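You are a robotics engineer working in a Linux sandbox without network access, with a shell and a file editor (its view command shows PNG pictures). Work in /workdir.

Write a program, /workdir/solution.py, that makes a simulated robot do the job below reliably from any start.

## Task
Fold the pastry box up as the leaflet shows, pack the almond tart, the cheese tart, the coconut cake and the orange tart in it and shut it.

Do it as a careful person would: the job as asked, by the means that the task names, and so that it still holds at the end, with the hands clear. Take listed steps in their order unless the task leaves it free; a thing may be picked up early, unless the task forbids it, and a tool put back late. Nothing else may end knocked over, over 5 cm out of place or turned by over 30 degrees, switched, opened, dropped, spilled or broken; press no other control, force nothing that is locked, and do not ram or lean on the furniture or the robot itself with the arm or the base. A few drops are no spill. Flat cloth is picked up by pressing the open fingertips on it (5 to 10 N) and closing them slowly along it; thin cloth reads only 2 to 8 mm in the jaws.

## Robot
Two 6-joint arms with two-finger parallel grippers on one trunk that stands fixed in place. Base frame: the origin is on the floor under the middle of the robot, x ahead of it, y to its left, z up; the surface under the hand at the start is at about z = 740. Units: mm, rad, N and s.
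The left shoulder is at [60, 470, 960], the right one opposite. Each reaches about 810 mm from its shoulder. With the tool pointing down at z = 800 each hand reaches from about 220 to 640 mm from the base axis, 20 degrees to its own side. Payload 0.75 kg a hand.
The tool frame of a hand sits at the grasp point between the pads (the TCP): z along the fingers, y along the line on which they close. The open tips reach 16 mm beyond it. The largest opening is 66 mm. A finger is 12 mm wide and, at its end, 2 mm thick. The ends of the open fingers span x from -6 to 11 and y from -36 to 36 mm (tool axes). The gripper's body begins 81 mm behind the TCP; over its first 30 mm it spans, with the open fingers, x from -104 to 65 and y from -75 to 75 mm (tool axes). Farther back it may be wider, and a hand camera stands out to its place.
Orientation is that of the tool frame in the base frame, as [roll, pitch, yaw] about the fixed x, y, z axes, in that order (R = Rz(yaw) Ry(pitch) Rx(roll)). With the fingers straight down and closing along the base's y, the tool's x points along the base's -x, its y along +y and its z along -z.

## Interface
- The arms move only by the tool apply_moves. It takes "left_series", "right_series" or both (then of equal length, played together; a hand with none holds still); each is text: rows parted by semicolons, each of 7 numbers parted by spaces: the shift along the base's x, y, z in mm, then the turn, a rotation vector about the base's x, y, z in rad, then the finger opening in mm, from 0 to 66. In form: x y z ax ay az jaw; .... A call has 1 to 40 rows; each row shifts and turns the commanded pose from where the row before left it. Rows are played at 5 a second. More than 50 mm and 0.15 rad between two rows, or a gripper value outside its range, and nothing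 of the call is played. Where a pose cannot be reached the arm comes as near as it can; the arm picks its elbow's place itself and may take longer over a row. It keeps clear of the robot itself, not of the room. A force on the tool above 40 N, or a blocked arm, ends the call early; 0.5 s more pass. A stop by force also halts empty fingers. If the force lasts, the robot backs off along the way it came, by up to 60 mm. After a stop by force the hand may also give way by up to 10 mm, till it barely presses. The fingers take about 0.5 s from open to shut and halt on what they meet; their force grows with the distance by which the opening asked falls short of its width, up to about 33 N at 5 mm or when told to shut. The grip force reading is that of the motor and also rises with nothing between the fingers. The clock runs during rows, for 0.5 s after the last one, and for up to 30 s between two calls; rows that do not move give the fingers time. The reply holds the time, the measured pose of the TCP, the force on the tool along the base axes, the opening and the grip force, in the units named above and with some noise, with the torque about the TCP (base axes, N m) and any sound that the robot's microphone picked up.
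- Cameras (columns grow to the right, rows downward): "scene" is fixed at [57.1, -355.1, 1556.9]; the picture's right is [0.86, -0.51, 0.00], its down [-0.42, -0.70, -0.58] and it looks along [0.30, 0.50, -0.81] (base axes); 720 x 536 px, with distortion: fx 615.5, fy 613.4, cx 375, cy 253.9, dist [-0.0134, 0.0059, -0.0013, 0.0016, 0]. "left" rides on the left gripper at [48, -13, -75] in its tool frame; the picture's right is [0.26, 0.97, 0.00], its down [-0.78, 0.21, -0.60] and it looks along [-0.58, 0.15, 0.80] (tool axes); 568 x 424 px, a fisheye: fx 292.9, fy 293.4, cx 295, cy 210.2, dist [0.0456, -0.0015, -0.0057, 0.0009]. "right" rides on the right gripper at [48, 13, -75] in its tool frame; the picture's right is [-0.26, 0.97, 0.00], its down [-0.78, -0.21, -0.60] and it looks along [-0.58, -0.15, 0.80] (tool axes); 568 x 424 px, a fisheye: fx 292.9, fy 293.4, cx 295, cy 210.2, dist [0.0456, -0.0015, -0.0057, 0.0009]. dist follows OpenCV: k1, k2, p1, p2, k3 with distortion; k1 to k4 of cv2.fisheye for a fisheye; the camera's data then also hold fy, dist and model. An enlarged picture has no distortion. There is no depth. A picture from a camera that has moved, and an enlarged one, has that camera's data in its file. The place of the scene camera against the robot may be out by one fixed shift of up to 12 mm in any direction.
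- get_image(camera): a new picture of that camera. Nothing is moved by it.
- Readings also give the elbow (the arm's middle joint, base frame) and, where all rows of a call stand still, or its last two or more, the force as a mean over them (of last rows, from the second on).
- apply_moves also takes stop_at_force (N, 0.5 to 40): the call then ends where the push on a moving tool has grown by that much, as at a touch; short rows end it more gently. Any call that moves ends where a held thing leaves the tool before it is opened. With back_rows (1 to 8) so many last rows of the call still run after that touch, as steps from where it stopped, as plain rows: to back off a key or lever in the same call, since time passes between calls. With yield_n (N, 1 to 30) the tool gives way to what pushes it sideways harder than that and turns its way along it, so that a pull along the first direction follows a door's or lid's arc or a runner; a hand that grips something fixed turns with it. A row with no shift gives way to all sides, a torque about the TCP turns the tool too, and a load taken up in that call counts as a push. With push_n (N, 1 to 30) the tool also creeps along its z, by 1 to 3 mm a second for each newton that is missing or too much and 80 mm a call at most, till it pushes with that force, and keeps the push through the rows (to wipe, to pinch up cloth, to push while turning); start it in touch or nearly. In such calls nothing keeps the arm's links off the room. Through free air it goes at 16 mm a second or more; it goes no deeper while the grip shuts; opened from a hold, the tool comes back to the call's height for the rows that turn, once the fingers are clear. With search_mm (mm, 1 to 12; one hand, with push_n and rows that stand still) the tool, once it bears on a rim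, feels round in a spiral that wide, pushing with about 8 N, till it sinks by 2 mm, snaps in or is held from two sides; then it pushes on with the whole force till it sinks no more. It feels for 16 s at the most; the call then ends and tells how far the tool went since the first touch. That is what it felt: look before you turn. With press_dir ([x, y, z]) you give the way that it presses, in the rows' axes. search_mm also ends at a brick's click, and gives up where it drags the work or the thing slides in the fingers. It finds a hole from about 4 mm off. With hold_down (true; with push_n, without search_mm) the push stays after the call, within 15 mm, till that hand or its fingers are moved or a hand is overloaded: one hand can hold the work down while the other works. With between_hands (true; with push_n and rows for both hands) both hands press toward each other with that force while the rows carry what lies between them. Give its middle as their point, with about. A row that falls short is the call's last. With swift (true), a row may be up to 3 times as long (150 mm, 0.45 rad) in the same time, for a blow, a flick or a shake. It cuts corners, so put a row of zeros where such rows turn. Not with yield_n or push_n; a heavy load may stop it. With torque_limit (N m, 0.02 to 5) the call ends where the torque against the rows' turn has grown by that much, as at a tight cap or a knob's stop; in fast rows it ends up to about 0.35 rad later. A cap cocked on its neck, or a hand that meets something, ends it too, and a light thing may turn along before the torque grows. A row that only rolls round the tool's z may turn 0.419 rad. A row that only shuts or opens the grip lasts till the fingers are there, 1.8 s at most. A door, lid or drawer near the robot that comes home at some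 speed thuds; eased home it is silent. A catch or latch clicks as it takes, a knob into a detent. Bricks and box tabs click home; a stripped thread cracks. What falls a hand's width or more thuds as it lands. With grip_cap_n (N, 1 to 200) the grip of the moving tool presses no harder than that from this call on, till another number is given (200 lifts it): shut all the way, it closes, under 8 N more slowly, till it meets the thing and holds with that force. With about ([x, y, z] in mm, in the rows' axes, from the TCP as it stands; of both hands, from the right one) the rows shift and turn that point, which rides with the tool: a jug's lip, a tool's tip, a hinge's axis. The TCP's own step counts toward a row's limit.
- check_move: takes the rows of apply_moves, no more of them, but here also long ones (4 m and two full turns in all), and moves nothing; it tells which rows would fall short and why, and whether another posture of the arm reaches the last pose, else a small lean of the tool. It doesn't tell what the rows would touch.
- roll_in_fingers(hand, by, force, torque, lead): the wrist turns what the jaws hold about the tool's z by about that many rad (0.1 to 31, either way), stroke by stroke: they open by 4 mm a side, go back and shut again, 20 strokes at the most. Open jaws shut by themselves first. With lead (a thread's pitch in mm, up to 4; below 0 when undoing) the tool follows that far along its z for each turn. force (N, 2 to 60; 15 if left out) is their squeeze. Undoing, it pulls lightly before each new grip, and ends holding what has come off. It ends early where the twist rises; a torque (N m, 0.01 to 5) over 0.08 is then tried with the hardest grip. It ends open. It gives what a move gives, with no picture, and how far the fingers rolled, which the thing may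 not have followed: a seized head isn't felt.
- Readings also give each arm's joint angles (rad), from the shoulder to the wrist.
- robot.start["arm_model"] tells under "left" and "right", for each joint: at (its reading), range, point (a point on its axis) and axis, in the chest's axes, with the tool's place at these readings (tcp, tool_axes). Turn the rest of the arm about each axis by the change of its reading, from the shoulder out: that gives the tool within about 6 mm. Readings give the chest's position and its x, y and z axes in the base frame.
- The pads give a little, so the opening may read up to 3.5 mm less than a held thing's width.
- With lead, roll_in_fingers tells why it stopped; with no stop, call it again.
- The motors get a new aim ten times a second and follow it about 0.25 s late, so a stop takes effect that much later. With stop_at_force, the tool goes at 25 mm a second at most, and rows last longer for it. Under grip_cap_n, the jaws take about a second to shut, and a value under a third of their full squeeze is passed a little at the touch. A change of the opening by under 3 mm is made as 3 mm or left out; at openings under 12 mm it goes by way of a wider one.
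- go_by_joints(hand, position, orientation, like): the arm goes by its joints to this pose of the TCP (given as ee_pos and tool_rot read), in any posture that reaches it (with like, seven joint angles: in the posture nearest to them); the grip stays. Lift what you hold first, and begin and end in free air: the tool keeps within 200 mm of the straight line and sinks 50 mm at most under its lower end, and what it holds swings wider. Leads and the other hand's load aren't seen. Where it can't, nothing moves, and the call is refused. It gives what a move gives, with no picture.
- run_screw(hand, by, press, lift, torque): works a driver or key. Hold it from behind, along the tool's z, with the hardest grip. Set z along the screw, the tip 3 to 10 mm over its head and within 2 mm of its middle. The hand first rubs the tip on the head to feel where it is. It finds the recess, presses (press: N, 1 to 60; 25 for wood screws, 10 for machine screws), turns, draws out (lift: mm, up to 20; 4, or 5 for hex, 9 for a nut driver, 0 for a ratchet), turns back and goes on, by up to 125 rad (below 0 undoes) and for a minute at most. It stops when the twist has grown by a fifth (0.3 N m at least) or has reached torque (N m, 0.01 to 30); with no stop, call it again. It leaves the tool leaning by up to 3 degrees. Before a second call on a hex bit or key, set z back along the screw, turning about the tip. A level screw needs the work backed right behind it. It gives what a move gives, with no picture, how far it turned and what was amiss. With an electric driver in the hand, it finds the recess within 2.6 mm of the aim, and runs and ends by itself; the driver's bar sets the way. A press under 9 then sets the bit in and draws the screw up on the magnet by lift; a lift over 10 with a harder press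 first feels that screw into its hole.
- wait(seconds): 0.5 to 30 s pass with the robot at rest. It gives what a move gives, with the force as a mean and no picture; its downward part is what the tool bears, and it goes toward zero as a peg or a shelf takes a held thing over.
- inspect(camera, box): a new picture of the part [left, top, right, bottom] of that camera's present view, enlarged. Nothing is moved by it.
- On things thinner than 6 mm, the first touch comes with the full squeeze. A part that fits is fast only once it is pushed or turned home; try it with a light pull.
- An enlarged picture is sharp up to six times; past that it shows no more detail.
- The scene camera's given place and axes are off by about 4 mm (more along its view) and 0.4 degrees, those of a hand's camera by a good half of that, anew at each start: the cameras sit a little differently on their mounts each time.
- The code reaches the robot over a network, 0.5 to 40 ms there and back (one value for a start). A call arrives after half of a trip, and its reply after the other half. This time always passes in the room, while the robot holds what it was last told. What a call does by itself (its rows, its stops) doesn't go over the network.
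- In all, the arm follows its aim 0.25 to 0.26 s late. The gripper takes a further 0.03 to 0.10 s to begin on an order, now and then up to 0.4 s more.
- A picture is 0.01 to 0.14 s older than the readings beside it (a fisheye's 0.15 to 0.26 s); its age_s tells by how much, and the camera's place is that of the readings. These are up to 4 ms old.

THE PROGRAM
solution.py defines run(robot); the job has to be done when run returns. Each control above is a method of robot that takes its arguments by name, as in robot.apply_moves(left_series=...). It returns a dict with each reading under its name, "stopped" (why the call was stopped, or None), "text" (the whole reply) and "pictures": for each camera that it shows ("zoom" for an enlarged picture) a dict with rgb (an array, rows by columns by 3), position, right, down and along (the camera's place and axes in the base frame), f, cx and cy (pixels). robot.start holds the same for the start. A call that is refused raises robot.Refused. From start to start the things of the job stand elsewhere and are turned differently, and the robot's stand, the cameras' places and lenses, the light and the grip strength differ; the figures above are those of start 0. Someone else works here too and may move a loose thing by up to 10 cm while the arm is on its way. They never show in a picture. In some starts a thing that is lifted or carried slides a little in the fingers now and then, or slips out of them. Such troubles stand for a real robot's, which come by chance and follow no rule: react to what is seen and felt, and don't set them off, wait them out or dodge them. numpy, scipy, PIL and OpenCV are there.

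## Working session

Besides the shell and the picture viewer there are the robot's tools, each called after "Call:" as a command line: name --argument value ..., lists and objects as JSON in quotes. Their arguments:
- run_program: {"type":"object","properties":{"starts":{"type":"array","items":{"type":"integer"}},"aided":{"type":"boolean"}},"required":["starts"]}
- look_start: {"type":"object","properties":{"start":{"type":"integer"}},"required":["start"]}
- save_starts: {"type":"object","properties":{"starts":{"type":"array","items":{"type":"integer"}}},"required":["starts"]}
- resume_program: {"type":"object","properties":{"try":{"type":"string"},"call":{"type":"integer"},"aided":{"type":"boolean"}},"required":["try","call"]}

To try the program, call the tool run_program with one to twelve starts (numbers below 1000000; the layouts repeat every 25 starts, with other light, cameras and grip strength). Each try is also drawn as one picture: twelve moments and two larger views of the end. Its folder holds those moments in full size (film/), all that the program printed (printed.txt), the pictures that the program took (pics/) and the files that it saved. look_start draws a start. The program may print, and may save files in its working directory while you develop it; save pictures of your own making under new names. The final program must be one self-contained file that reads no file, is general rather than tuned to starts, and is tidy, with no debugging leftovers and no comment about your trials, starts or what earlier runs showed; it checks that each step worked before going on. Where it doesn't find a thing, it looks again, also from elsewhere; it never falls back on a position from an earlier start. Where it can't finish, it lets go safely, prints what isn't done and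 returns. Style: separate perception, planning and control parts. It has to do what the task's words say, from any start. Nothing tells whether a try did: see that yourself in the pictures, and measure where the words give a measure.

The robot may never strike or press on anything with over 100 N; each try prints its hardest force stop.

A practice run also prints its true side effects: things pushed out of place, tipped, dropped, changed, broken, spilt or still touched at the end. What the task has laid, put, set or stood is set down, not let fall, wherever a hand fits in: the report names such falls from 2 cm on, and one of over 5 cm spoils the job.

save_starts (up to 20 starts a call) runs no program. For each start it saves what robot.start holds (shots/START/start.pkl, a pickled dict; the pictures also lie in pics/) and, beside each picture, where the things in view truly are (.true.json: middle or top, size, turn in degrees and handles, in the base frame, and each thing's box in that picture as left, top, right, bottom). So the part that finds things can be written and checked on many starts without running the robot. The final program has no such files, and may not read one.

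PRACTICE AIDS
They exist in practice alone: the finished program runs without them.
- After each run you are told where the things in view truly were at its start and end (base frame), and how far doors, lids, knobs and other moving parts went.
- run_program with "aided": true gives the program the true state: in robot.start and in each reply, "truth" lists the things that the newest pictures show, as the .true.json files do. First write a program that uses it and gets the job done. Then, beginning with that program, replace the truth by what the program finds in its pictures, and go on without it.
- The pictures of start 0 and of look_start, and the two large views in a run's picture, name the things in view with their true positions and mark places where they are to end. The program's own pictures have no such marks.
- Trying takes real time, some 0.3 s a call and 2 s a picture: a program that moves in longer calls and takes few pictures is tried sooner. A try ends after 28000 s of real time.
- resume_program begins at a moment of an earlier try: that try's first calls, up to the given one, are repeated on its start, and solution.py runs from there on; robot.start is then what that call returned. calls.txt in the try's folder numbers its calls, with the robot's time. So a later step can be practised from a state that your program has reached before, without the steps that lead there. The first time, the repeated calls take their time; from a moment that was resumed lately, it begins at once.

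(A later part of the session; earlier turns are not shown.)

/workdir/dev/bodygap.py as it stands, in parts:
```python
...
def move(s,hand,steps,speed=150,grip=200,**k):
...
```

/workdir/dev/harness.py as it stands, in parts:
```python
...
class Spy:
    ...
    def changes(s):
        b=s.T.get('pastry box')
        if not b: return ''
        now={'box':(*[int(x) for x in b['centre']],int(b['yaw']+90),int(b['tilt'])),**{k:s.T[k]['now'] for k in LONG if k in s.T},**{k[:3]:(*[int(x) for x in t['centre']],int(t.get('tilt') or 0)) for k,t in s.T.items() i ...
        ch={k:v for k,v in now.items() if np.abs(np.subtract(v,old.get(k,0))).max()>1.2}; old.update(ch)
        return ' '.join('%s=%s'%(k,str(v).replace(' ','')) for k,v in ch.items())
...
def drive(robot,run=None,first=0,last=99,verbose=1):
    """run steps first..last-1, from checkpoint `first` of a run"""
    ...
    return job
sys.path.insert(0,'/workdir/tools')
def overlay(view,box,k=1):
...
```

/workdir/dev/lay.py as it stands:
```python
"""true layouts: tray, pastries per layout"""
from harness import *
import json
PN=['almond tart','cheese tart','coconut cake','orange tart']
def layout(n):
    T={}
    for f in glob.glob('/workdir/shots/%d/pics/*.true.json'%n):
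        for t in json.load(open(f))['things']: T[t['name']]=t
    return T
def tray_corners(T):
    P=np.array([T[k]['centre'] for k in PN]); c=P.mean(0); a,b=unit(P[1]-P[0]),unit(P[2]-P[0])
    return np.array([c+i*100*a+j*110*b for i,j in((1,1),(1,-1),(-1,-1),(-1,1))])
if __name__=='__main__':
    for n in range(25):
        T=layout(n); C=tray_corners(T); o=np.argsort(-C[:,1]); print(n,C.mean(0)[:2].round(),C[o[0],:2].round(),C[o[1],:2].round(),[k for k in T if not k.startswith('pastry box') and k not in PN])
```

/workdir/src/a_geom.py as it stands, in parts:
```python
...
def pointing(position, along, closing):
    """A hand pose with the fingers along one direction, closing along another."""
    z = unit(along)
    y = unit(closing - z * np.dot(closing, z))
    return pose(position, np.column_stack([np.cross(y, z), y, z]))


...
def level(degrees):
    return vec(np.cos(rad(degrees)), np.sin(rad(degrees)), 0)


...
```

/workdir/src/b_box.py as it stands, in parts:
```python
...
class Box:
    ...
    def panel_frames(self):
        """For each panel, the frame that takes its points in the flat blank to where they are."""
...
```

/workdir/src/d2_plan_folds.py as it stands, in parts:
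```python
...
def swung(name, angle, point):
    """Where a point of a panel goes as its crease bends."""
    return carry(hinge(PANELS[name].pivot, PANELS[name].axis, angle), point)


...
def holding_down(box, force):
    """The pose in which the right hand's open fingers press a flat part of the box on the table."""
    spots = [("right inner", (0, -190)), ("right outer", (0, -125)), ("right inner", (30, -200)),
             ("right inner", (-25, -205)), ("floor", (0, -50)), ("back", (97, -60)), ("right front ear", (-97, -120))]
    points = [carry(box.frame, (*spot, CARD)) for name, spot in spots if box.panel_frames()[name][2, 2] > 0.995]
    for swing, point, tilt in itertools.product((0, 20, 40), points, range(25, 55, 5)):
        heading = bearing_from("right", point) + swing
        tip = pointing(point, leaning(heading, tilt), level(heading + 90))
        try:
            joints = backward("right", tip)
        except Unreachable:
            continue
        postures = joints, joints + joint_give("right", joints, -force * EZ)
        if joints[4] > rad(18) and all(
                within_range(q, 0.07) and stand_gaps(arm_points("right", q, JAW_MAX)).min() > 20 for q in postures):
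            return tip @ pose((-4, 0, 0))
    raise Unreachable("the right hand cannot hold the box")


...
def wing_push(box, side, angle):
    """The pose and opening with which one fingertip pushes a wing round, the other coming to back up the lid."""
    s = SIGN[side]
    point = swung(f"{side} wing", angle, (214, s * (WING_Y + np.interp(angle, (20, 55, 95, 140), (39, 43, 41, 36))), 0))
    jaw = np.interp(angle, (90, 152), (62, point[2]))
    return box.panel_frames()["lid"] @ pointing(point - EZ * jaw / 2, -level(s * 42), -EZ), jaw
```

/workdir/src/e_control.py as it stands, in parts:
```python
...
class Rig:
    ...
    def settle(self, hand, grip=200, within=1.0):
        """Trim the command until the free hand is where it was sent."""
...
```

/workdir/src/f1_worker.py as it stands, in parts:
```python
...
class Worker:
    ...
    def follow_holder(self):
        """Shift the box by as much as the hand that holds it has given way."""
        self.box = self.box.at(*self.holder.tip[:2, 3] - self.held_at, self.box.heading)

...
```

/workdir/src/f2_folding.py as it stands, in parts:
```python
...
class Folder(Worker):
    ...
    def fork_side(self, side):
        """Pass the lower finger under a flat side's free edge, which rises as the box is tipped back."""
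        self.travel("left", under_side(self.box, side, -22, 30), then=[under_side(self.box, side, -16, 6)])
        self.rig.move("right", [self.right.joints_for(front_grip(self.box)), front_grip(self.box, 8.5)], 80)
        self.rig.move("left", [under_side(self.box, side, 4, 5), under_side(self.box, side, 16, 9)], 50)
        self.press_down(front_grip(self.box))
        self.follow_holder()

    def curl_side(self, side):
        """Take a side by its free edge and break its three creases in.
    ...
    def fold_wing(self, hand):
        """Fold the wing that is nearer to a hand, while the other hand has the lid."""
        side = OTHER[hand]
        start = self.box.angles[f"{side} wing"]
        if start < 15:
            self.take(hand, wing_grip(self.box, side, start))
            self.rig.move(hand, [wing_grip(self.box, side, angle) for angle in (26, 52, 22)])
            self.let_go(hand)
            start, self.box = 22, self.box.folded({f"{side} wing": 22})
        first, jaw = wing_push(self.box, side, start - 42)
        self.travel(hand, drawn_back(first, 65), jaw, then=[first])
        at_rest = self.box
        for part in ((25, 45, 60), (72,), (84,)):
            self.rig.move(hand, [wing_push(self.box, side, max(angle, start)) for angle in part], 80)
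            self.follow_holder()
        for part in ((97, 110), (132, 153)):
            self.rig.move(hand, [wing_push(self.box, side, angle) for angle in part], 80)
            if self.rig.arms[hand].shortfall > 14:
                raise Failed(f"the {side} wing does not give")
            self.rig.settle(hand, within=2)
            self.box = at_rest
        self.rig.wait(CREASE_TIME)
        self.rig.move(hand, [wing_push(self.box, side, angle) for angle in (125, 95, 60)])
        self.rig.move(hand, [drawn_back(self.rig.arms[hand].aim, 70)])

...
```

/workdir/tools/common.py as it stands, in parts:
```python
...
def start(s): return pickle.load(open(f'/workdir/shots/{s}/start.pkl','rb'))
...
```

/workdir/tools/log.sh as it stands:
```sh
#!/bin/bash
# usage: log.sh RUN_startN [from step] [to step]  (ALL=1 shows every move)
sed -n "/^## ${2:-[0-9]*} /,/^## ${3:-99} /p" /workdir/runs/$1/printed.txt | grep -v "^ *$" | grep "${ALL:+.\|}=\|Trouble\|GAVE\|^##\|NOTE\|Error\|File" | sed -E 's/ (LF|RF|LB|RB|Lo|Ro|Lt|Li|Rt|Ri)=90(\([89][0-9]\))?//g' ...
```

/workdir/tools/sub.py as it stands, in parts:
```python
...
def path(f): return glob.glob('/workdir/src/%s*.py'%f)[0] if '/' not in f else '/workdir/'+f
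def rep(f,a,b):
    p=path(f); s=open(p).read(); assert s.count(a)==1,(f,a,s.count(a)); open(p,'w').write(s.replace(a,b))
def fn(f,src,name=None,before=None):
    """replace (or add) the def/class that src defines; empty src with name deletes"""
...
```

```bash
cd /workdir && for s in 10 11 12 14 16 18 19 21; do echo $s $(ALL=1 W=200 tools/log.sh 074_start$s 7 8 | grep -v LOOK | grep -o " \(B\|lid\|Lw\|tuck\|LF\|LB\)=[0-9.-]*" | tr -d '\n'); done; for s in 10 14; do ALL=1 W=110 tools/log.sh 074_start$s 12 13 | grep "w=\|Trouble\|LOOK" | head -24; done
```

```text
10 LB=47.1 LB=85.3 LB=128.0 B=82.5 LB=148.6 LB=87.8 LF=148.0 LF=91.2 LF=88.6
11 LB=44.3 LB=84.0 LB=126.2 B=82.9 LB=150.3 LB=89.4 LF=147.5 LF=88.2
12 LB=40.1 LB=81.6 B=85.6 LB=128.1 B=81.7 LB=150.8 LB=89.4 LF=147.8 LF=88.3
14 LB=40.0 LB=79.8 B=87.9 LB=125.2 B=83.8 LB=151.9 LF=-12.6 LF=148.3 LF=88.7
16 LB=34.6 LB=78.0 B=82.6 LB=123.3 LB=148.9 LB=88.1 LF=148.5 LF=88.8
18 LB=46.0 LB=83.7 LB=128.3 B=83.1 LB=150.2 LB=89.1 LF=147.0 LF=87.9
19 LB=38.0 LB=79.0 LB=125.5 LB=150.2 LB=88.9 LF=146.5 LF=91.1 LF=87.7
21 LB=39.5 LB=79.3 LB=124.3 LB=148.6 B=84.6 LB=88.0 LF=147.9 LF=88.5
  378 l [59 -109 143] e[1 -1 0] F13 j1.9 Rw=21.6
  379 l [45 -148 190] e[1 -2 -0] F8 j29.9 Rw=20.0
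  382 l [64 -110 149] e[1 -6 -0] F11 j61.3 box=(371,188,742,163,0) lid=-1.7 Rw=45.6
  383 l [60 -102 149] e[1 -6 -0] F11 j61.3 box=(373,185,742,161,0) Rw=60.4
  384 l [57 -95 149] e[-1 -7 -1] F10 j61.6 Rw=76.9
  385 l [56 -75 150] e[-2 -5 0] F12 j54.8 box=(373,189,745,165,3) tuck=2.1 Rw=109.4
  387 l [57 -72 149] e[-1 -2 -0] F13 j54.8 Rw=113.1
  388 l [57 -71 149] e[-1 -1 0] F8 j54.8 box=(371,190,745,165,3) Rw=114.4
  389 l [60 -51 150] e[-0 -1 1] F12 j19.4 box=(366,193,745,166,2) Rw=157.7
  390 wait l [62 -49 149] e[2 2 0] F4 j18.8 box=(361,195,742,166,0) tuck=0.3 Rw=159.2
  391 l [63 -102 149] e[0 3 0] F13 j60.7 box=(350,202,742,168,0) Rw=78.8
  392 l [67 -149 200] e[2 2 -1] F8 j60.4 box=(358,198,742,167,0) Rw=74.4
  401 r [48 110 141] e[-1 2 -2] F19 j1.9 Lw=21.7
  402 r [31 147 186] e[1 0 -1] F17 j29.9 Lw=20.0
  405 r [61 106 148] e[7 1 -1] F16 j61.6 box=(364,201,742,168,0) Lw=47.0
  406 r [56 99 145] e[6 3 -3] F18 j61.7 Lw=62.9
  407 r [52 91 144] e[3 3 -4] F19 j61.8 Lw=76.6
  408 r [45 72 146] e[-4 3 -3] F19 j55.0 Lw=103.3
  410 r [46 70 148] e[-3 1 -1] F17 j55.0 Lw=106.8
  411 r [46 70 148] e[-3 -0 0] F4 j55.0 Lw=108.4
  412 r [49 69 149] e[-0 -1 1] F7 j55.0 Lw=110.1
  413 r [49 52 147] e[-2 2 -1] F22 j19.8 Lw=147.7
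  414 r [54 51 148] e[3 0 -0] F19 j19.4 Lw=155.4
  415 r [53 51 147] e[2 0 -1] F20 j19.4 Lw=154.2
  414 l [59 -106 142] e[0 2 -1] F11 j1.8 Rw=21.0
  418 l [64 -109 148] e[-0 -4 -2] F9 j61.6 box=(374,187,747,160,1) Rw=43.7
  419 l [61 -101 148] e[-0 -4 -2] F10 j61.6 box=(381,182,749,159,3) tuck=0.6 Rw=56.4
  420 l [59 -92 148] e[-1 -4 -1] F9 j61.6 box=(378,183,748,160,2) Rw=75.3
  421 l [61 -72 147] e[1 -2 -3] F8 j54.9 box=(357,193,744,163,1) tuck=-1.3 Rw=104.6
  423 l [60 -68 150] e[0 1 1] F5 j54.9 Rw=79.1
  424 l [63 -48 150] e[1 3 0] F11 j18.5 box=(365,187,746,163,2) tuck=0.6 Rw=41.5
  436 r [63 111 142] e[1 1 -1] F10 j1.8 Lw=-0.2
  437 r [53 109 142] e[1 1 -1] F19 j1.8 box=(362,193,742,164,0) Lw=21.1
  438 r [34 147 187] e[0 1 -1] F16 j29.9 Lw=19.9
  441 r [66 107 147] e[9 2 -1] F19 j61.6 box=(367,197,742,167,0) Lw=46.2
  442 r [57 100 144] e[4 3 -5] F19 j61.6 Lw=70.5
  443 r [51 92 145] e[-1 4 -4] F20 j61.9 Lw=85.0
  444 r [48 74 144] e[-4 4 -4] F21 j54.9 Lw=112.2
  446 r [49 72 146] e[-3 2 -2] F20 j54.9 Lw=115.8
  447 r [49 68 150] e[-3 -2 2] F10 j54.9 Lw=119.8
  448 r [52 69 150] e[1 -1 1] F9 j55.1 box=(365,196,742,165,0) Lw=121.2
  449 r [54 51 147] e[-0 1 -1] F23 j16.9 box=(363,195,742,164,0) Lw=158.3
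  450 wait l [59 -54 220] e[1 -0 -2] F3 j1.8 Lw=156.9
  451 r [62 104 152] e[5 -1 4] F18 j60.8 box=(361,193,742,164,0) Lw=93.3
  460 LOOK 0.77 [ 356.6  196.1 -196.3] [361. 193. 164.] F=89 B=92(90) Lw=91(93) Rw=66(42) 2.1s
Trouble in folding the wings: the crease of the right wing stands at 66 degrees.
  468 LOOK 0.79 [ 356.6  196.4 -196.4] [361. 193. 164.] F=89 B=90 Lw=93 Rw=47(42) 2.0s
  476 l [58 -103 148] e[-1 1 -1] F8 j64.2 Rw=67.2
```

```bash
cd /workdir && cat > /tmp/e1.py <<'EOF'
import sys; sys.path.insert(0,'/workdir/tools')
from sub import *
rep('f2','''            self.follow_holder()
        for part in ((97, 110), (132, 153)):''','''            self.follow_holder()
        self.box = at_rest
        for part in ((97, 110), (132, 153)):''')
rep('f2','''            self.rig.settle(hand, within=2)
            self.box = at_rest
''','''            self.rig.settle(hand, within=2)
''')
rep('f2','''        self.rig.move(hand, [wing_push(self.box, side, angle) for angle in (125, 95, 60)])
''','''        self.rig.move(hand, [wing_push(self.box, side, angle, 33) for angle in (125, 95, 55)])
''')
fn('d2','''def wing_push(box, side, angle, lever=None):
    """The pose and opening with which one fingertip pushes a wing round, the other coming to back up the lid."""
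    s, lever = SIGN[side], lever or np.interp(angle, (20, 55, 95, 140), (39, 43, 41, 36))
    point = swung(f"{side} wing", angle, (214, s * (WING_Y + lever), 0))
    jaw = np.interp(angle, (90, 152), (62, point[2]))
    return box.panel_frames()["lid"] @ pointing(point - EZ * jaw / 2, -level(s * 42), -EZ), jaw
''')
EOF
python3 /tmp/e1.py; ALL=1 W=120 tools/log.sh 074_start14 6 7 | head -22;  ALL=1 W=120 tools/log.sh 074_start18 3 4 | head -22
```

```text
## 6 squaring the front wall
  181 r [-2 -189 3] e[6 23 36] F20 j66.0 
  184 l [-33 19 37] e[-2 -3 1] F16 j0.0 F=137.9 RF=-1.8
  185 l [-29 19 34] e[-2 -3 3] F24 j0.0 box=(375,259,741,-7,0) F=141.7 LF=-7.4 RF=-7.0
  186 wait l [-28 19 32] e[-2 -3 1] F15 j0.0 F=144.0 LF=-17.4 RF=-15.7
  187 l [-27 19 31] e[-2 -3 2] F18 j0.0 F=145.6 B=86.7 LF=-20.3 RF=-18.5
  188 wait l [-27 19 30] e[-1 -3 2] F15 j0.0 LF=-24.7 RF=-22.8
  189 l [-23 19 29] e[1 -3 3] F16 j0.0 F=147.9 LF=-26.7 RF=-25.0
  190 wait l [-23 18 29] e[1 -4 2] F15 j0.0 LF=-30.1 RF=-28.3
  191 l [-22 19 28] e[0 -3 4] F21 j0.0 F=149.6 LF=-31.9 RF=-30.0
  192 wait l [-22 18 27] e[1 -4 3] F17 j0.0 LF=-36.3 RF=-34.9
  193 wait l [-22 18 26] e[1 -4 2] F12 j0.0 F=151.9 LF=-43.4 RF=-42.8
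  194 l [-58 20 49] e[1 -2 -1] F12 j0.0 F=104.4 LF=-13.9 RF=-21.5
  195 l [-86 20 49] e[1 -2 -1] F11 j0.0 F=80.9
  196 l [-97 21 84] e[-0 -1 -1] F7 j0.0 
  205 LOOK 0.91 [372.7 262.9  -8.2] [377. 260.  -8.] F=80 B=86 LF=-15 RF=-20(-22) LB=-3(-5) RB=-17 1.4s
Trouble in squaring the front wall: the crease of the front stands at 80 degrees.
  213 LOOK 0.91 [372.5 263.1  -8.2] [377. 260.  -8.] F=80 B=86 LF=-15 RF=-20 LB=-3(-5) RB=-17 1.4s
  216 r [-2 -189 4] e[6 24 37] F24 j66.0 box=(377,260,742,-8,0)
  219 l [-31 19 36] e[0 -3 0] F10 j0.0 F=140.3
  220 l [-27 19 32] e[-0 -3 1] F17 j0.0 F=145.2 LF=-17.4
  221 wait l [-27 18 31] e[0 -4 0] F13 j0.0 F=146.4 LF=-25.1 RF=-26.4
## 3 squaring the back wall
  104 r [-3 -127 5] e[-1 26 49] F25 j65.5 box=(302,292,742,-7,0)
  107 l [39 71 41] e[8 3 5] F15 j0.0 box=(291,294,742,-3,1) B=110.9 lid=-6.8 RF=1.3 RB=-7.4 Lo=-2.1
  108 l [35 72 35] e[8 4 5] F15 j0.0 box=(287,295,742,-1,0) RB=-5.5
  109 wait l [34 72 35] e[7 4 5] F14 j0.0 
  110 l [32 71 32] e[6 3 3] F11 j0.0 box=(284,296,742,0,0) RB=-4.2 Rw=-2.5
  111 wait l [32 71 32] e[6 3 3] F10 j0.0 
  112 l [31 71 30] e[7 3 4] F11 j0.0 box=(282,296,742,1,0)
  113 wait l [30 71 30] e[6 3 3] F11 j0.0 
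  114 l [30 71 28] e[8 3 4] F11 j0.0 B=109.7 LB=8.2 RB=-3.0
  115 wait l [30 71 28] e[7 3 4] F9 j0.0 
  116 wait l [28 71 27] e[6 3 3] F7 j0.0 box=(280,296,742,2,0)
  117 l [61 69 51] e[2 1 1] F10 j0.0 B=78.9 lid=-0.1 RB=-1.4 Lo=-0.3 Lw=1.3
  118 l [88 68 47] e[2 0 0] F12 j0.0 B=71.8
  119 l [127 271 53] e[2 3 1] F20 j0.0 
  128 LOOK 0.87 [281.7 295.4   1. ] [280. 297.   2.] B=72 LB=8 RB=-2 1.3s
Trouble in squaring the back wall: the crease of the back stands at 72 degrees.
  136 LOOK 0.88 [282.  295.4   1. ] [280. 297.   2.] B=72 LB=8 RB=-2 1.9s
  138 l [74 117 35] e[1 2 2] F5 j37.7 
  139 l [74 117 34] e[1 2 1] F5 j2.1 
  140 l [84 113 34] e[0 1 0] F8 j2.1 box=(307,291,742,-2,0)
  141 l [80 166 75] e[2 2 1] F7 j29.9 B=70.6
```

```bash
cd /workdir && ALL=1 W=130 tools/log.sh 074_start18 16 17 | head -30; ALL=1 W=130 tools/log.sh 074_start18 8 9 | sed -n 20,48p
```

```text
## 16 packing the cheese tart
  642 r [-284 -9 35] e[-2 2 2] F10 j64.5 che=(420,-167,755,0)
  643 r [-283 -10 35] e[-1 2 2] F9 j64.5 
  644 r [-281 -13 33] e[1 -1 0] F7 j64.5 
  645 r [-281 -15 10] e[-2 -1 -1] F11 j64.5 
  646 r [-280 -16 11] e[-1 -1 -1] F10 j64.5 
  647 r [-279 -16 11] e[-0 -1 -0] F11 j64.5 
  648 r [-280 -16 11] e[-1 -1 -1] F6 j0.0 
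Trouble in packing the cheese tart: the fingers do not have the pastry.
  649 r [-279 -16 11] e[1 -0 0] F4 j29.9 
  650 r [-286 -12 37] e[-3 1 -0] F14 j29.9 
  651 r [-290 -8 62] e[-4 1 -2] F10 j29.9 
  652 r [-293 -7 89] e[-4 -1 -2] F8 j29.9 
  660 LOOK 0.79 [ 327.9   75.2 -271. ] [330.  79.  90.] F=91 B=91 lid=-17 tuck=53(55) Lw=91 Rw=95 0.5s
  670 r [-252 -90 34] e[-3 1 2] F11 j66.0 
  671 r [-252 -90 33] e[-3 1 0] F12 j66.0 
  672 r [-251 -91 32] e[-2 -0 -0] F11 j66.0 
  673 r [-249 -93 33] e[-0 -2 0] F11 j66.0 
  674 r [-247 -92 33] e[2 -2 1] F5 j66.0 
  675 r [-237 -92 13] e[0 0 -0] F10 j66.0 
  676 r [-235 -94 14] e[2 -1 0] F5 j46.8 che=(420,-165,755,0)
  677 r [-276 -84 107] e[1 3 -1] F12 j46.8 che=(409,-206,848,0)
  678 r [-88 32 127] e[-3 3 -0] F13 j46.8 che=(298,-16,869,0)
  681 r [-9 32 91] e[-5 -0 -2] F17 j46.8 che=(298,63,833,1)
  682 r [-8 31 91] e[-5 -1 -2] F17 j46.8 
  683 r [-4 32 93] e[-1 0 -0] F11 j46.8 che=(297,66,834,0)
  684 r [37 35 40] e[-2 2 -0] F18 j46.8 che=(295,108,781,0)
  685 r [38 34 40] e[-2 2 -1] F18 j46.8 
  686 r [40 34 40] e[1 2 -1] F20 j46.8 che=(295,111,781,0)
  687 r [41 33 40] e[2 0 -0] F6 j46.8 che=(297,112,782,0)
  309 l [-23 80 55] e[2 2 2] F9 j54.3.0.4 Lt=53.6 Li=24.5
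  310 l [-22 75 42] e[3 2 2] F7 j46.3 Lt=84.4 Li=29.3
  call 311 NOTE stopped in row 10 (left hand): the held thing left the tool; the commanded pose is now the []
  313 l [-23 84 21] e[2 2 5] F8 j27.3 Lt=98.7 Li=57.6
  314 l [-25 88 28] e[0 -2 5] F14 j19.5 box=(363,263,746,-5,3) F=90.2 Lo=88.9 Lt=87.0 Li=78.1
  315 l [-25 89 31] e[-0 -1 4] F11 j16.4 box=(363,264,748,-5,4) Lt=78.9.0
  316 l [-25 90 34] e[0 -0 3] F12 j14.6 box=(364,264,750,-5,5) Lt=74.8 Li=96.7 Ro=3.3
  317 l [-22 89 25] e[3 -1 5] F6 j15.1 box=(364,262,743,-5,1) F=87.8 Ro=0.9
  318 l [-23 89 23] e[2 -1 6] F7 j15.6 
  319 l [-23 89 20] e[2 -1 5] F8 j16.4 
  320 l [-22 89 15] e[3 -1 6] F12 j16.4 box=(364,262,741,-5,0)
  321 l [-23 88 15] e[2 -2 6] F3 j40.3 Lt=76.3 Li=82.1
  322 l [-26 93 23] e[-1 3 2] F16 j8.6 box=(363,264,745,-4,2) Lt=70.2 Li=109.8
  323 l [-23 92 22] e[2 2 4] F5 j9.1 Lt=72.4 Li=107.7
  324 l [-22 92 20] e[3 2 5] F6 j9.4 box=(364,262,743,-5,1) Lt=76.7 Li=103.4
  325 l [-22 92 16] e[3 2 4] F9 j9.4 Lt=79.4 Li=100.9
  call 326 NOTE None ['heard: click, click']
  326 l [-21 91 13] e[4 1 6] F10 j9.1 box=(364,262,741,-5,0) B=87.7.3
  327 l [-22 91 13] e[3 1 6] F2 j40.0 Li=99.1
  328 l [-23 86 92] e[2 -4 3] F8 j40.0 
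  call 331 NOTE stopped in row 1 (left hand): the force on the tool passed its limit at 40 N (the readings []
Trouble in folding the left side: a move ended early (stopped in row 1 (left hand): the force on the tool passed its limit at 40 N
  332 l [15 74 95] e[2 0 1] F5 j65.8 lid=-1.6 Lw=-5.3
  333 l [14 92 113] e[3 0 1] F9 j65.8 Lw=-1.7
  334 l [12 111 131] e[3 1 2] F7 j65.8 
  335 l [10 130 148] e[2 3 2] F8 j65.8 
  336 r [-67 -64 56] e[2 7 20] F7 j32.0 box=(364,264,741,-5,0) RF=-15.2
  337 r [-67 -79 75] e[2 6 18] F24 j32.0 
  338 r [-69 -93 97] e[0 8 19] F25 j32.0 
```

```bash
cd /workdir && cat > /tmp/e1.py <<'EOF'
import sys; sys.path.insert(0,'/workdir/tools')
from sub import *
rep('d2','''    spots = [("right inner", (0, -190)), ("right outer", (0, -125)), ("right inner", (30, -200)),
             ("right inner", (-25, -205)), ("floor",''','''    spots = [("right inner", (0, -190)), ("right inner", (30, -200)), ("right inner", (-25, -205)),
             ("right outer", (0, -125)), ("floor",''')
EOF
python3 /tmp/e1.py
cat > tools/build.sh <<'EOF'
#!/bin/bash
# concatenates src/*.py into solution.py
cd /workdir && python3 - <<'PY'
import glob
open('solution.py','w').write('\n\n\n'.join(open(f).read().strip('\n') for f in sorted(glob.glob('src/*.py')))+'\n')
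PY
python3 -m py_compile solution.py && wc solution.py
EOF
cat > tools/dev.sh <<'EOF'
#!/bin/bash
# makes solution.py the logging dev driver (full run)
cat > /workdir/solution.py <<'PY'
import sys; sys.path.insert(0,'/workdir/dev')
from harness import *
@guarded
def run(robot):
    job=drive(robot)
PY
EOF
chmod +x tools/*.sh; (tools/py dev/dry.py 99 22 24 0 > /tmp/d1.txt 2>&1 &  tools/py dev/dry.py -1 > /tmp/d2.txt 2>&1; wait); cat /tmp/d1.txt; grep -v "^layout" /tmp/d2.txt | cut -c1-120 | head -20; tools/build.sh
```

```text
layout 22
layout 24
layout 0
t 874.3000000000002
   press_down r [51 67 46  0 49  0]  NEARLIMIT
   held_down r [51 64 44  0 46  0]  NEARLIMIT
   press_down r [68 66 49  0 42  0]  NEARLIMIT
   held_down r [68 64 47  0 39  0]  NEARLIMIT
t 50.5
 2120 11754 99044 solution.py
```

Call:
run_program --starts '[47,49,25,27]' --aided false

```text
start 47: the program ran to its end; ended at 1270 s after 682 calls; force stops 0; side effects: none; picture: runs/076_start47/film.png
truly, at the start (base frame, mm): pastry box middle [344.0, 112.0, 741.0], turned -112.0 degrees; almond tart middle [363.0, -275.0, 755.0], turned 92.0 degrees; pastry box inside top [347.0, 111.0, 743.0], turned -112.0 degrees; cheese tart middle [453.0, -271.0, 755.0], turned 132.0 degrees; coconut cake middle [359.0, -175.0, 755.0], turned 172.0 degrees; orange tart middle [449.0, -171.0, 755.0], turned -148.0 degrees; pastry box right outer wall middle [297.0, -3.0, 741.0], turned to 0.0 degrees (shut 90.0, open 0.0); pastry box back wall middle [434.0, 76.0, 741.0], turned to -0.0 degrees (shut 90.0, open 0.0); pastry box right back ear middle [388.0, -34.0, 741.0], turned to 0.0 degrees (shut 90.0, open 0.0); pastry box right wall top middle [285.0, -34.0, 741.0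], turned to 0.0 degrees (shut 90.0, open 0.0); pastry box front wall middle [254.0, 148.0, 741.0], turned to 0.0 degrees (shut 90.0, open 0.0); pastry box right front ear middle [210.0, 37.0, 741.0], turned to -0.0 degrees (shut 90.0, open 0.0); pastry box right inner wall middle [272.0, -65.0, 741.0], turned to 0.0 degrees (shut 90.0, open 0.0); pastry box left outer wall middle [390.0, 228.0, 741.0], turned to 0.0 degrees (shut 90.0, open 0.0); pastry box lid middle [522.0, 41.0, 741.0], turned to 0.0 degrees (shut 90.0, open 0.0); pastry box left back ear middle [477.0, 188.0, 741.0], turned to 0.0 degrees (shut 90.0, open 0.0)
truly, at the end (base frame, mm): pastry box middle [326.0, 69.0, 741.0], turned -1.0 degrees; pastry box inside top [326.0, 73.0, 743.0], turned -1.0 degrees; cheese tart middle [356.0, 45.0, 754.0], turned -173.0 degrees; orange tart middle [293.0, 103.0, 754.0], turned -126.0 degrees; red staff t-shirt middle [388.0, -487.0, 784.0], its own corners (two of the hem, then the upper outer ends) [[379.0, -393.0, 744.0], [407.0, -497.0, 742.0], [258.0, -406.0, 752.0], [447.0, -417.0, 741.0]], the middle of its top edge [355.0, -598.0, 745.0], 12% lying open; small baking tray middle [406.0, -224.0, 745.0], turned 3.0 degrees
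truly, parts that move: pastry box right outer wall turns from 90 (shut) to 0 (open) degrees: 0 at the start, -1.4 to 90.4 on the way, 89.6 at the end; pastry box back wall turns from 90 (shut) to 0 (open) degrees: -0 at the start, -0 to 148 on the way, 91.3 at the end; pastry box right back ear turns from 90 (shut) to 0 (open) degrees: 0 at the start, -27.8 to 141.1 on the way, 89.6 at the end; pastry box right wall top turns from 90 (shut) to 0 (open) degrees: 0 at the start, -0.2 to 98.9 on the way, 91.8 at the end; pastry box front wall turns from 90 (shut) to 0 (open) degrees: 0 at the start, 0 to 149 on the way, 89.1 at the end; pastry box right front ear turns from 90 (shut) to 0 (open) degrees: -0 at the start, -31.1 to 152.1 on the way, 89.6 at the end; pastry box right inner wall turns from 90 (shut) to 0 (open) degrees: 0 at the start, 0 to 110 on the way, 87.5 at the end; pastry box left outer wall turns from 90 (shut) to 0 (open) degrees: 0 at the start, -0.4 to 90.5 on the way, 89.6 at the end
Trouble in packing the almond tart: a move ended early (stopped in row 11 (right hand): the held thing left the tool; the commanded pose is now the measured one).
The box is folded, packed and shut.

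start 49: the program ran to its end; ended at 1319 s after 720 calls; force stops 0; side effects: none; picture: runs/076_start49/film.png
truly, at the start (base frame, mm): pastry box middle [327.0, 240.0, 741.0], turned -59.0 degrees; almond tart middle [459.0, -187.0, 755.0], turned 178.0 degrees; pastry box inside top [330.0, 243.0, 743.0], turned -59.0 degrees; cheese tart middle [463.0, -97.0, 755.0], turned -142.0 degrees; coconut cake middle [359.0, -183.0, 755.0], turned -102.0 degrees; orange tart middle [363.0, -93.0, 755.0], turned -62.0 degrees; small baking tray middle [411.0, -140.0, 745.0], turned 88.0 degrees; pastry box right front ear middle [306.0, 89.0, 741.0], turned to -0.0 degrees (shut 90.0, open 0.0); pastry box right outer wall middle [390.0, 134.0, 741.0], turned to 0.0 degrees (shut 90.0, open 0.0); pastry box front wall middle [244.0, 191.0, 741.0], turned to 0.0 degrees (shut 90.0, open 0.0); pastry box right wall top middle [408.0, 105.0, 741.0], turned to 0.0 degrees (shut 90.0, open 0.0); pastry box right inner wall middle [425.0, 76.0, 741.0], turned to 0.0 degrees (shut 90.0, open 0.0); pastry box right back ear middle [470.0, 186.0, 741.0], turned to 0.0 degrees (shut 90.0, open 0.0); pastry box back wall middle [410.0, 290.0, 741.0], turned to -0.0 degrees (shut 90.0, open 0.0); pastry box left front ear middle [183.0, 294.0, 741.0], turned to -0.0 degrees (shut 90.0, open 0.0); pastry box left outer wall middle [264.0, 347.0, 741.0], turned to 0.0 degrees (shut 90.0, open 0.0)
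truly, at the end (base frame, mm): pastry box middle [327.0, 65.0, 741.0], turned 0.0 degrees; almond tart middle [295.0, 97.0, 754.0], turned -159.0 degrees; pastry box inside top [327.0, 69.0, 743.0], turned 0.0 degrees; cheese tart middle [359.0, 98.0, 754.0], turned -148.0 degrees; orange tart middle [359.0, 37.0, 754.0], turned -30.0 degrees; red staff t-shirt middle [388.0, -387.0, 784.0], its own corners (two of the hem, then the upper outer ends) [[379.0, -293.0, 744.0], [407.0, -397.0, 742.0], [258.0, -306.0, 752.0], [447.0, -317.0, 741.0]], the middle of its top edge [355.0, -498.0, 745.0], 12% lying open
truly, parts that move: pastry box right front ear turns from 90 (shut) to 0 (open) degrees: -0 at the start, -35 to 148 on the way, 89.6 at the end; pastry box right outer wall turns from 90 (shut) to 0 (open) degrees: 0 at the start, -0.2 to 90.4 on the way, 89.6 at the end; pastry box front wall turns from 90 (shut) to 0 (open) degrees: 0 at the start, 0 to 149.9 on the way, 89.2 at the end; pastry box right wall top turns from 90 (shut) to 0 (open) degrees: 0 at the start, -0.7 to 99.4 on the way, 93 at the end; pastry box right inner wall turns from 90 (shut) to 0 (open) degrees: 0 at the start, 0 to 107.3 on the way, 86.3 at the end; pastry box right back ear turns from 90 (shut) to 0 (open) degrees: 0 at the start, -37.9 to 144.5 on the way, 89.6 at the end; pastry box back wall turns from 90 (shut) to 0 (open) degrees: -0 at the start, -0.4 to 150.4 on the way, 91.2 at the end; pastry box left front ear turns from 90 (shut) to 0 (open) degrees: -0 at the start, -36 to 147.5 on the way, 89.6 at the end
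Trouble in bringing the flat box into reach: the crease of the left back ear stands at 2 degrees.
Trouble in folding the left side: the crease of the left outer stands at 49 degrees.
The box is folded, packed and shut.

start 25: the program ran to its end; ended at 1213 s after 667 calls; force stops 0; side effects: none; picture: runs/076_start25/film.png
truly, at the start (base frame, mm): pastry box middle [307.0, 180.0, 741.0], turned -90.0 degrees; almond tart middle [473.0, -130.0, 755.0], turned -84.0 degrees; pastry box inside top [311.0, 180.0, 743.0], turned -90.0 degrees; cheese tart middle [383.0, -140.0, 755.0], turned -44.0 degrees; coconut cake middle [484.0, -229.0, 755.0], turned -4.0 degrees; orange tart middle [395.0, -239.0, 755.0], turned 36.0 degrees; small baking tray middle [434.0, -185.0, 745.0], turned -174.0 degrees; pastry box right inner wall middle [308.0, -11.0, 741.0], turned to 0.0 degrees (shut 90.0, open 0.0); pastry box right wall top middle [308.0, 22.0, 741.0], turned to 0.0 degrees (shut 90.0, open 0.0); pastry box right outer wall middle [308.0, 56.0, 741.0], turned to 0.0 degrees (shut 90.0, open 0.0); pastry box back wall middle [404.0, 181.0, 741.0], turned to -0.0 degrees (shut 90.0, open 0.0); pastry box right back ear middle [404.0, 61.0, 741.0], turned to 0.0 degrees (shut 90.0, open 0.0); red staff t-shirt middle [388.0, -437.0, 784.0], its own corners (two of the hem, then the upper outer ends) [[379.0, -343.0, 744.0], [407.0, -447.0, 742.0], [258.0, -356.0, 752.0], [447.0, -367.0, 741.0]], the middle of its top edge [355.0, -548.0, 745.0], 12% lying open; pastry box front wall middle [210.0, 180.0, 741.0], turned to 0.0 degrees (shut 90.0, open 0.0); pastry box right front ear middle [212.0, 60.0, 741.0], turned to -0.0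 degrees (shut 90.0, open 0.0); pastry box left outer wall middle [306.0, 304.0, 741.0], turned to 0.0 degrees (shut 90.0, open 0.0)
truly, at the end (base frame, mm): pastry box middle [333.0, 72.0, 741.0], turned -1.0 degrees; almond tart middle [366.0, 108.0, 754.0], turned -88.0 degrees; pastry box inside top [333.0, 76.0, 743.0], turned -1.0 degrees; coconut cake middle [300.0, 110.0, 754.0], turned 25.0 degrees; red staff t-shirt middle [388.0, -437.0, 784.0], its own corners (two of the hem, then the upper outer ends) [[379.0, -343.0, 744.0], [407.0, -447.0, 742.0], [258.0, -356.0, 752.0], [447.0, -367.0, 741.0]], the middle of its top edge [355.0, -548.0, 745.0], 12% lying open; small baking tray middle [434.0, -185.0, 745.0], turned -174.0 degrees
truly, parts that move: pastry box right inner wall turns from 90 (shut) to 0 (open) degrees: 0 at the start, 0 to 109.8 on the way, 86.1 at the end; pastry box right wall top turns from 90 (shut) to 0 (open) degrees: 0 at the start, -0.3 to 98.2 on the way, 93.2 at the end; pastry box right outer wall turns from 90 (shut) to 0 (open) degrees: 0 at the start, -1.1 to 90.4 on the way, 89.6 at the end; pastry box back wall turns from 90 (shut) to 0 (open) degrees: -0 at the start, -0.1 to 149.9 on the way, 91.1 at the end; pastry box right back ear turns from 90 (shut) to 0 (open) degrees: 0 at the start, -35.7 to 142.1 on the way, 89.6 at the end; pastry box front wall turns from 90 (shut) to 0 (open) degrees: 0 at the start, 0 to 150.6 on the way, 89.3 at the end; pastry box right front ear turns from 90 (shut) to 0 (open) degrees: -0 at the start, -37.7 to 148.4 on the way, 89.6 at the end; pastry box left outer wall turns from 90 (shut) to 0 (open) degrees: 0 at the start, -0.1 to 90.4 on the way, 89.6 at the end
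Trouble in packing the orange tart: the fingers do not have the pastry.
The box is folded, packed and shut.

start 27: the program ran to its end; ended at 854 s after 428 calls; force stops 0; side effects: none; picture: runs/076_start27/film.png
truly, at the start (base frame, mm): pastry box middle [382.0, 119.0, 741.0], turned -63.0 degrees; almond tart middle [345.0, -190.0, 755.0], turned 0.0 degrees; pastry box inside top [386.0, 121.0, 743.0], turned -63.0 degrees; cheese tart middle [345.0, -280.0, 755.0], turned 40.0 degrees; coconut cake middle [445.0, -190.0, 755.0], turned 80.0 degrees; orange tart middle [445.0, -280.0, 755.0], turned 120.0 degrees; red staff t-shirt middle [438.0, -487.0, 784.0], its own corners (two of the hem, then the upper outer ends) [[429.0, -393.0, 744.0], [457.0, -497.0, 742.0], [308.0, -406.0, 752.0], [497.0, -417.0, 741.0]], the middle of its top edge [405.0, -598.0, 745.0], 12% lying open; pastry box front wall middle [296.0, 76.0, 741.0], turned to 0.0 degrees (shut 90.0, open 0.0); pastry box right front ear middle [350.0, -31.0, 741.0], turned to -0.0 degrees (shut 90.0, open 0.0); small baking tray middle [395.0, -235.0, 745.0], turned -90.0 degrees; pastry box right outer wall middle [438.0, 8.0, 741.0], turned to 0.0 degrees (shut 90.0, open 0.0); pastry box right wall top middle [453.0, -22.0, 741.0], turned to 0.0 degrees (shut 90.0, open 0.0); pastry box back wall middle [469.0, 163.0, 741.0], turned to -0.0 degrees (shut 90.0, open 0.0); pastry box left front ear middle [243.0, 184.0, 741.0], turned to -0.0 degrees (shut 90.0, open 0.0); pastry box right inner wall middle [468.0, -52.0, 741.0], turned to 0.0 degrees (shut 90.0, open 0.0); pastry box left outer wall middle [327.0, 230.0, 741.0], turned to 0.0 degrees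 (shut 90.0, open 0.0)
truly, at the end (base frame, mm): pastry box middle [370.0, 161.0, 741.0], turned 75.0 degrees; almond tart middle [345.0, -190.0, 755.0], turned 0.0 degrees; pastry box inside top [366.0, 162.0, 743.0], turned 75.0 degrees; cheese tart middle [345.0, -280.0, 755.0], turned 40.0 degrees; coconut cake middle [445.0, -190.0, 755.0], turned 80.0 degrees; orange tart middle [445.0, -280.0, 755.0], turned 120.0 degrees; pastry box left wall top middle [347.0, 74.0, 802.0], turned to 93.1 degrees (shut 90.0, open 0.0); pastry box left lid wing middle [277.0, 78.0, 869.0], turned to 1.3 degrees (shut 90.0, open 0.0); pastry box left outer wall middle [346.0, 71.0, 772.0], turned to 89.6 degrees (shut 90.0, open 0.0); pastry box right lid wing middle [329.0, 280.0, 869.0], turned to 0.1 degrees (shut 90.0, open 0.0); pastry box left inner wall middle [348.0, 78.0, 772.0], turned to 86.2 degrees (shut 90.0, open 0.0); pastry box right front ear middle [428.0, 241.0, 770.0], turned to 87.1 degrees (shut 90.0, open 0.0); pastry box front wall middle [434.0, 145.0, 772.0], turned to 91.0 degrees (shut 90.0, open 0.0); pastry box tuck flap middle [301.0, 180.0, 959.0], turned to 0.0 degrees (shut 90.0, open 0.0); pastry box right inner wall middle [415.0, 335.0, 769.0], turned to 7.3 degrees (shut 90.0, open 0.0); pastry box lid middle [303.0, 179.0, 867.0], turned to -0.0 degrees (shut 90.0, open 0.0)
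truly, parts that move: pastry box front wall turns from 90 (shut) to 0 (open) degrees: 0 at the start, 0 to 148.1 on the way, 91 at the end; pastry box right front ear turns from 90 (shut) to 0 (open) degrees: -0 at the start, -27.8 to 149.1 on the way, 87.1 at the end; pastry box right outer wall turns from 90 (shut) to 0 (open) degrees: 0 at the start, -0.1 to 2.3 on the way, 0.1 at the end; pastry box right wall top turns from 90 (shut) to 0 (open) degrees: 0 at the start, -0.6 to 80 on the way, 41.9 at the end; pastry box back wall turns from 90 (shut) to 0 (open) degrees: -0 at the start, -0 to 148.2 on the way, 88.7 at the end; pastry box left front ear turns from 90 (shut) to 0 (open) degrees: -0 at the start, -28.2 to 146.2 on the way, 89.6 at the end; pastry box right inner wall turns from 90 (shut) to 0 (open) degrees: 0 at the start, 0 to 22.3 on the way, 7.3 at the end; pastry box left outer wall turns from 90 (shut) to 0 (open) degrees: 0 at the start, 0 to 90.4 on the way, 89.6 at the end
Trouble in folding the right side: a move ended early (stopped in row 3 (left hand): the arm was blocked; the commanded pose is now the measured one).
Trouble in folding the right side: a move ended early (out of reach).
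Trouble in folding the right side: a move ended early (out of reach).
Trouble in folding the right side: a move ended early (out of reach).
Trouble in folding the right side: a move ended early (out of reach).
Not done: folding the right side, folding the wings, folding the tuck, bringing the box to the tray, packing the almond tart, packing the cheese tart, packing the coconut cake, packing the orange tart, shutting the box.
```

```bash
cd /workdir && cp -r src bak/src_076; ls runs/076_start27 | head; sed -n 345,400p runs/076_start27/calls.txt | cut -c1-130
```

```text
calls.txt
film
film.png
pics
printed.txt
solution.py
345 693.2 s apply_moves
346 694.0 s apply_moves
347 694.7 s apply_moves
348 697.2 s apply_moves
349 698.8 s go_by_joints
350 701.5 s apply_moves
351 703.0 s apply_moves
352 705.5 s apply_moves
353 707.2 s apply_moves
354 708.2 s apply_moves
355 709.4 s apply_moves
356 710.3 s apply_moves
357 711.2 s apply_moves
358 712.1 s apply_moves
359 713.6 s apply_moves
360 714.6 s apply_moves
361 715.5 s apply_moves
362 716.4 s apply_moves
363 717.2 s go_by_joints
364 719.7 s apply_moves
365 720.6 s go_by_joints
366 723.7 s apply_moves
367 729.0 s apply_moves
368 730.0 s wait
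369 730.0 s get_image
370 733.6 s apply_moves
371 734.6 s wait
372 734.6 s get_image
373 741.5 s apply_moves
374 742.9 s apply_moves
375 743.8 s apply_moves
376 744.7 s apply_moves
377 745.6 s apply_moves
378 749.4 s apply_moves
379 750.2 s go_by_joints
380 751.9 s apply_moves
381 752.9 s wait
382 752.9 s get_image
383 756.9 s apply_moves
384 757.9 s wait
385 757.9 s get_image
386 764.9 s apply_moves
387 765.7 s apply_moves
388 766.6 s apply_moves
389 767.5 s apply_moves
390 768.4 s apply_moves
391 772.7 s apply_moves
392 773.5 s go_by_joints
393 775.2 s apply_moves
394 776.3 s wait
395 776.3 s get_image
396 780.3 s apply_moves
397 781.3 s wait
398 781.3 s get_image
399 788.3 s apply_moves
400 789.6 s apply_moves
```

View /workdir/runs/076_start27/film.png

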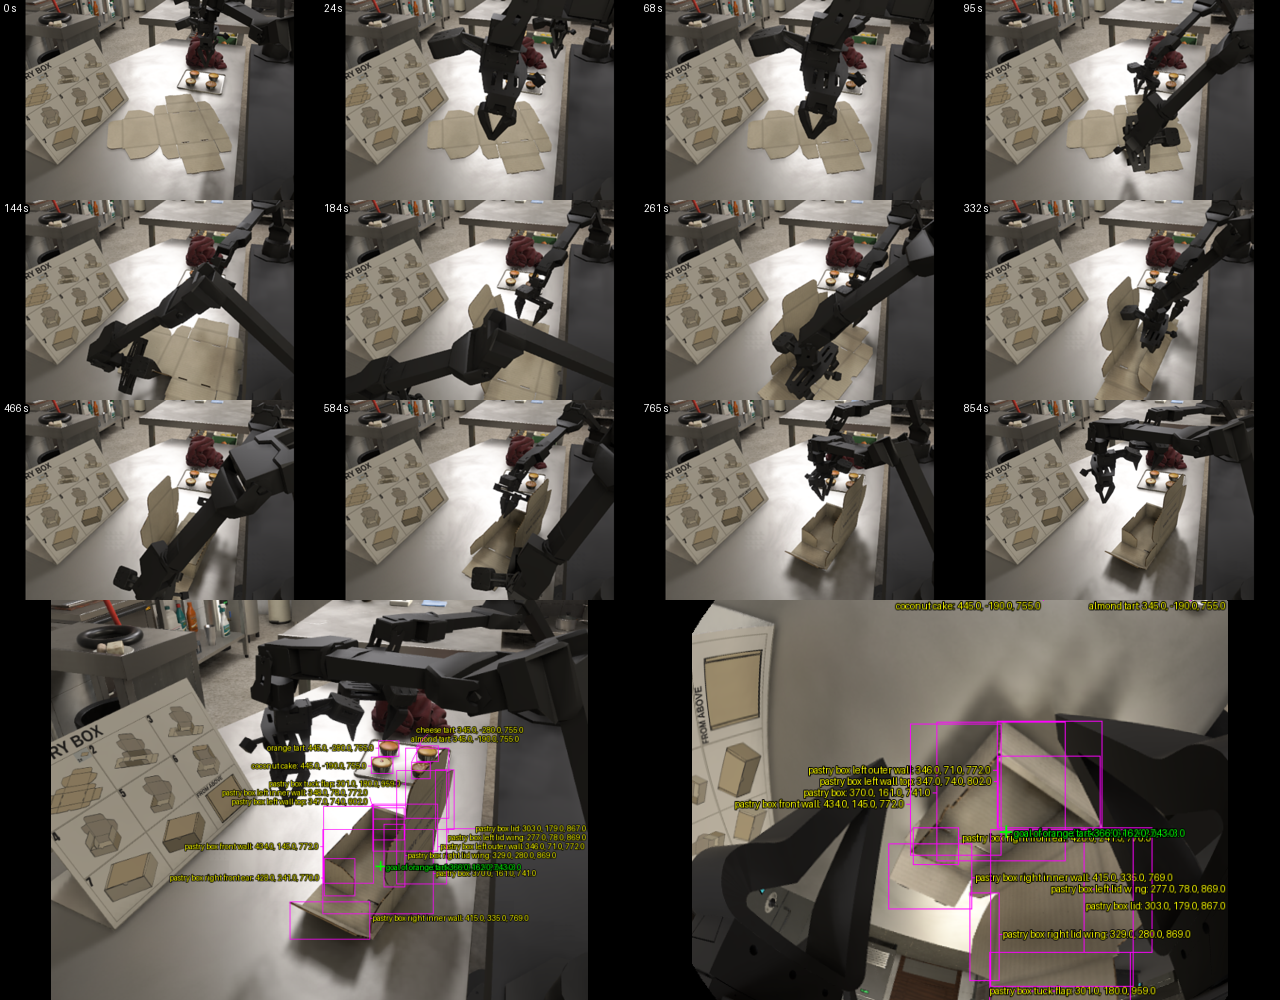

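```bash
cd /workdir && sed -n 318,344p runs/076_start27/calls.txt | awk '{printf "%s:%s%s ", $1,$2,substr($4,1,1)}'; cat > solution.py <<'EOF'
import sys; sys.path.insert(0,'/workdir/dev')
from harness import *
@guarded
def run(robot):
    s=Spy(robot); print(robot.start['text'])
    for c in ('scene','left','right'): s.get_image(camera=c)
    print(s.changes())
EOF
```

```text
318:634.8a 319:638.4a 320:642.9a 321:643.9w 322:643.9g 323:647.8a 324:648.8w 325:648.8g 326:664.6a 327:665.7a 328:666.6a 329:668.0a 330:669.9a 331:674.8a 332:675.8a 333:677.5a 334:679.0a 335:681.1a 336:682.2a 337:684.4a 338:685.3a 339:686.0a 340:687.3a 341:688.8a 342:689.9a 343:690.9a 344:691.8a 
```

Call:
resume_program --try "076_start27" --call 373 --aided true

```text
start 27: the program ran to its end; ended at 742 s after 3 calls; force stops 0; side effects: none; picture: runs/077_start27/film.png
truly, at the start (base frame, mm): pastry box middle [382.0, 119.0, 741.0], turned -63.0 degrees; almond tart middle [345.0, -190.0, 755.0], turned 0.0 degrees; pastry box inside top [386.0, 121.0, 743.0], turned -63.0 degrees; cheese tart middle [345.0, -280.0, 755.0], turned 40.0 degrees; coconut cake middle [445.0, -190.0, 755.0], turned 80.0 degrees; orange tart middle [445.0, -280.0, 755.0], turned 120.0 degrees; red staff t-shirt middle [438.0, -487.0, 784.0], its own corners (two of the hem, then the upper outer ends) [[429.0, -393.0, 744.0], [457.0, -497.0, 742.0], [308.0, -406.0, 752.0], [497.0, -417.0, 741.0]], the middle of its top edge [405.0, -598.0, 745.0], 12% lying open; pastry box front wall middle [296.0, 76.0, 741.0], turned to 0.0 degrees (shut 90.0, open 0.0); pastry box right front ear middle [350.0, -31.0, 741.0], turned to -0.0 degrees (shut 90.0, open 0.0); small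 baking tray middle [395.0, -235.0, 745.0], turned -90.0 degrees; pastry box right outer wall middle [438.0, 8.0, 741.0], turned to 0.0 degrees (shut 90.0, open 0.0); pastry box right wall top middle [453.0, -22.0, 741.0], turned to 0.0 degrees (shut 90.0, open 0.0); pastry box back wall middle [469.0, 163.0, 741.0], turned to -0.0 degrees (shut 90.0, open 0.0); pastry box left front ear middle [243.0, 184.0, 741.0], turned to -0.0 degrees (shut 90.0, open 0.0); pastry box right inner wall middle [468.0, -52.0, 741.0], turned to 0.0 degrees (shut 90.0, open 0.0); pastry box left outer wall middle [327.0, 230.0, 741.0], turned to 0.0 degrees (shut 90.0, open 0.0)
truly, at the end (base frame, mm): pastry box middle [370.0, 161.0, 741.0], turned 75.0 degrees; almond tart middle [345.0, -190.0, 755.0], turned 0.0 degrees; pastry box inside top [366.0, 162.0, 743.0], turned 75.0 degrees; cheese tart middle [345.0, -280.0, 755.0], turned 40.0 degrees; coconut cake middle [445.0, -190.0, 755.0], turned 80.0 degrees; orange tart middle [445.0, -280.0, 755.0], turned 120.0 degrees; pastry box left wall top middle [347.0, 74.0, 802.0], turned to 93.1 degrees (shut 90.0, open 0.0); pastry box front wall middle [434.0, 145.0, 772.0], turned to 91.0 degrees (shut 90.0, open 0.0); pastry box left inner wall middle [348.0, 78.0, 772.0], turned to 86.2 degrees (shut 90.0, open 0.0); pastry box left outer wall middle [346.0, 71.0, 772.0], turned to 89.6 degrees (shut 90.0, open 0.0); pastry box left lid wing middle [277.0, 78.0, 869.0], turned to 1.3 degrees (shut 90.0, open 0.0); pastry box lid middle [303.0, 179.0, 867.0], turned to -0.0 degrees (shut 90.0, open 0.0); pastry box back wall middle [305.0, 178.0, 772.0], turned to 88.7 degrees (shut 90.0, open 0.0); pastry box tuck flap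 middle [301.0, 180.0, 959.0], turned to 0.0 degrees (shut 90.0, open 0.0); pastry box right front ear middle [428.0, 241.0, 770.0], turned to 87.1 degrees (shut 90.0, open 0.0); pastry box right lid wing middle [329.0, 280.0, 869.0], turned to 0.1 degrees (shut 90.0, open 0.0)
truly, parts that move: pastry box front wall turns from 90 (shut) to 0 (open) degrees: 0 at the start, 0 to 148.1 on the way, 91 at the end; pastry box right front ear turns from 90 (shut) to 0 (open) degrees: -0 at the start, -27.8 to 149.1 on the way, 87.1 at the end; pastry box right outer wall turns from 90 (shut) to 0 (open) degrees: 0 at the start, -0.1 to 2.3 on the way, 0.1 at the end; pastry box right wall top turns from 90 (shut) to 0 (open) degrees: 0 at the start, -0.6 to 80 on the way, 41.9 at the end; pastry box back wall turns from 90 (shut) to 0 (open) degrees: -0 at the start, -0 to 148.2 on the way, 88.7 at the end; pastry box left front ear turns from 90 (shut) to 0 (open) degrees: -0 at the start, -28.2 to 146.2 on the way, 89.6 at the end; pastry box right inner wall turns from 90 (shut) to 0 (open) degrees: 0 at the start, 0 to 22.3 on the way, 7.3 at the end; pastry box left outer wall turns from 90 (shut) to 0 (open) degrees: 0 at the start, 0 to 90.4 on the way, 89.6 at the end
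```

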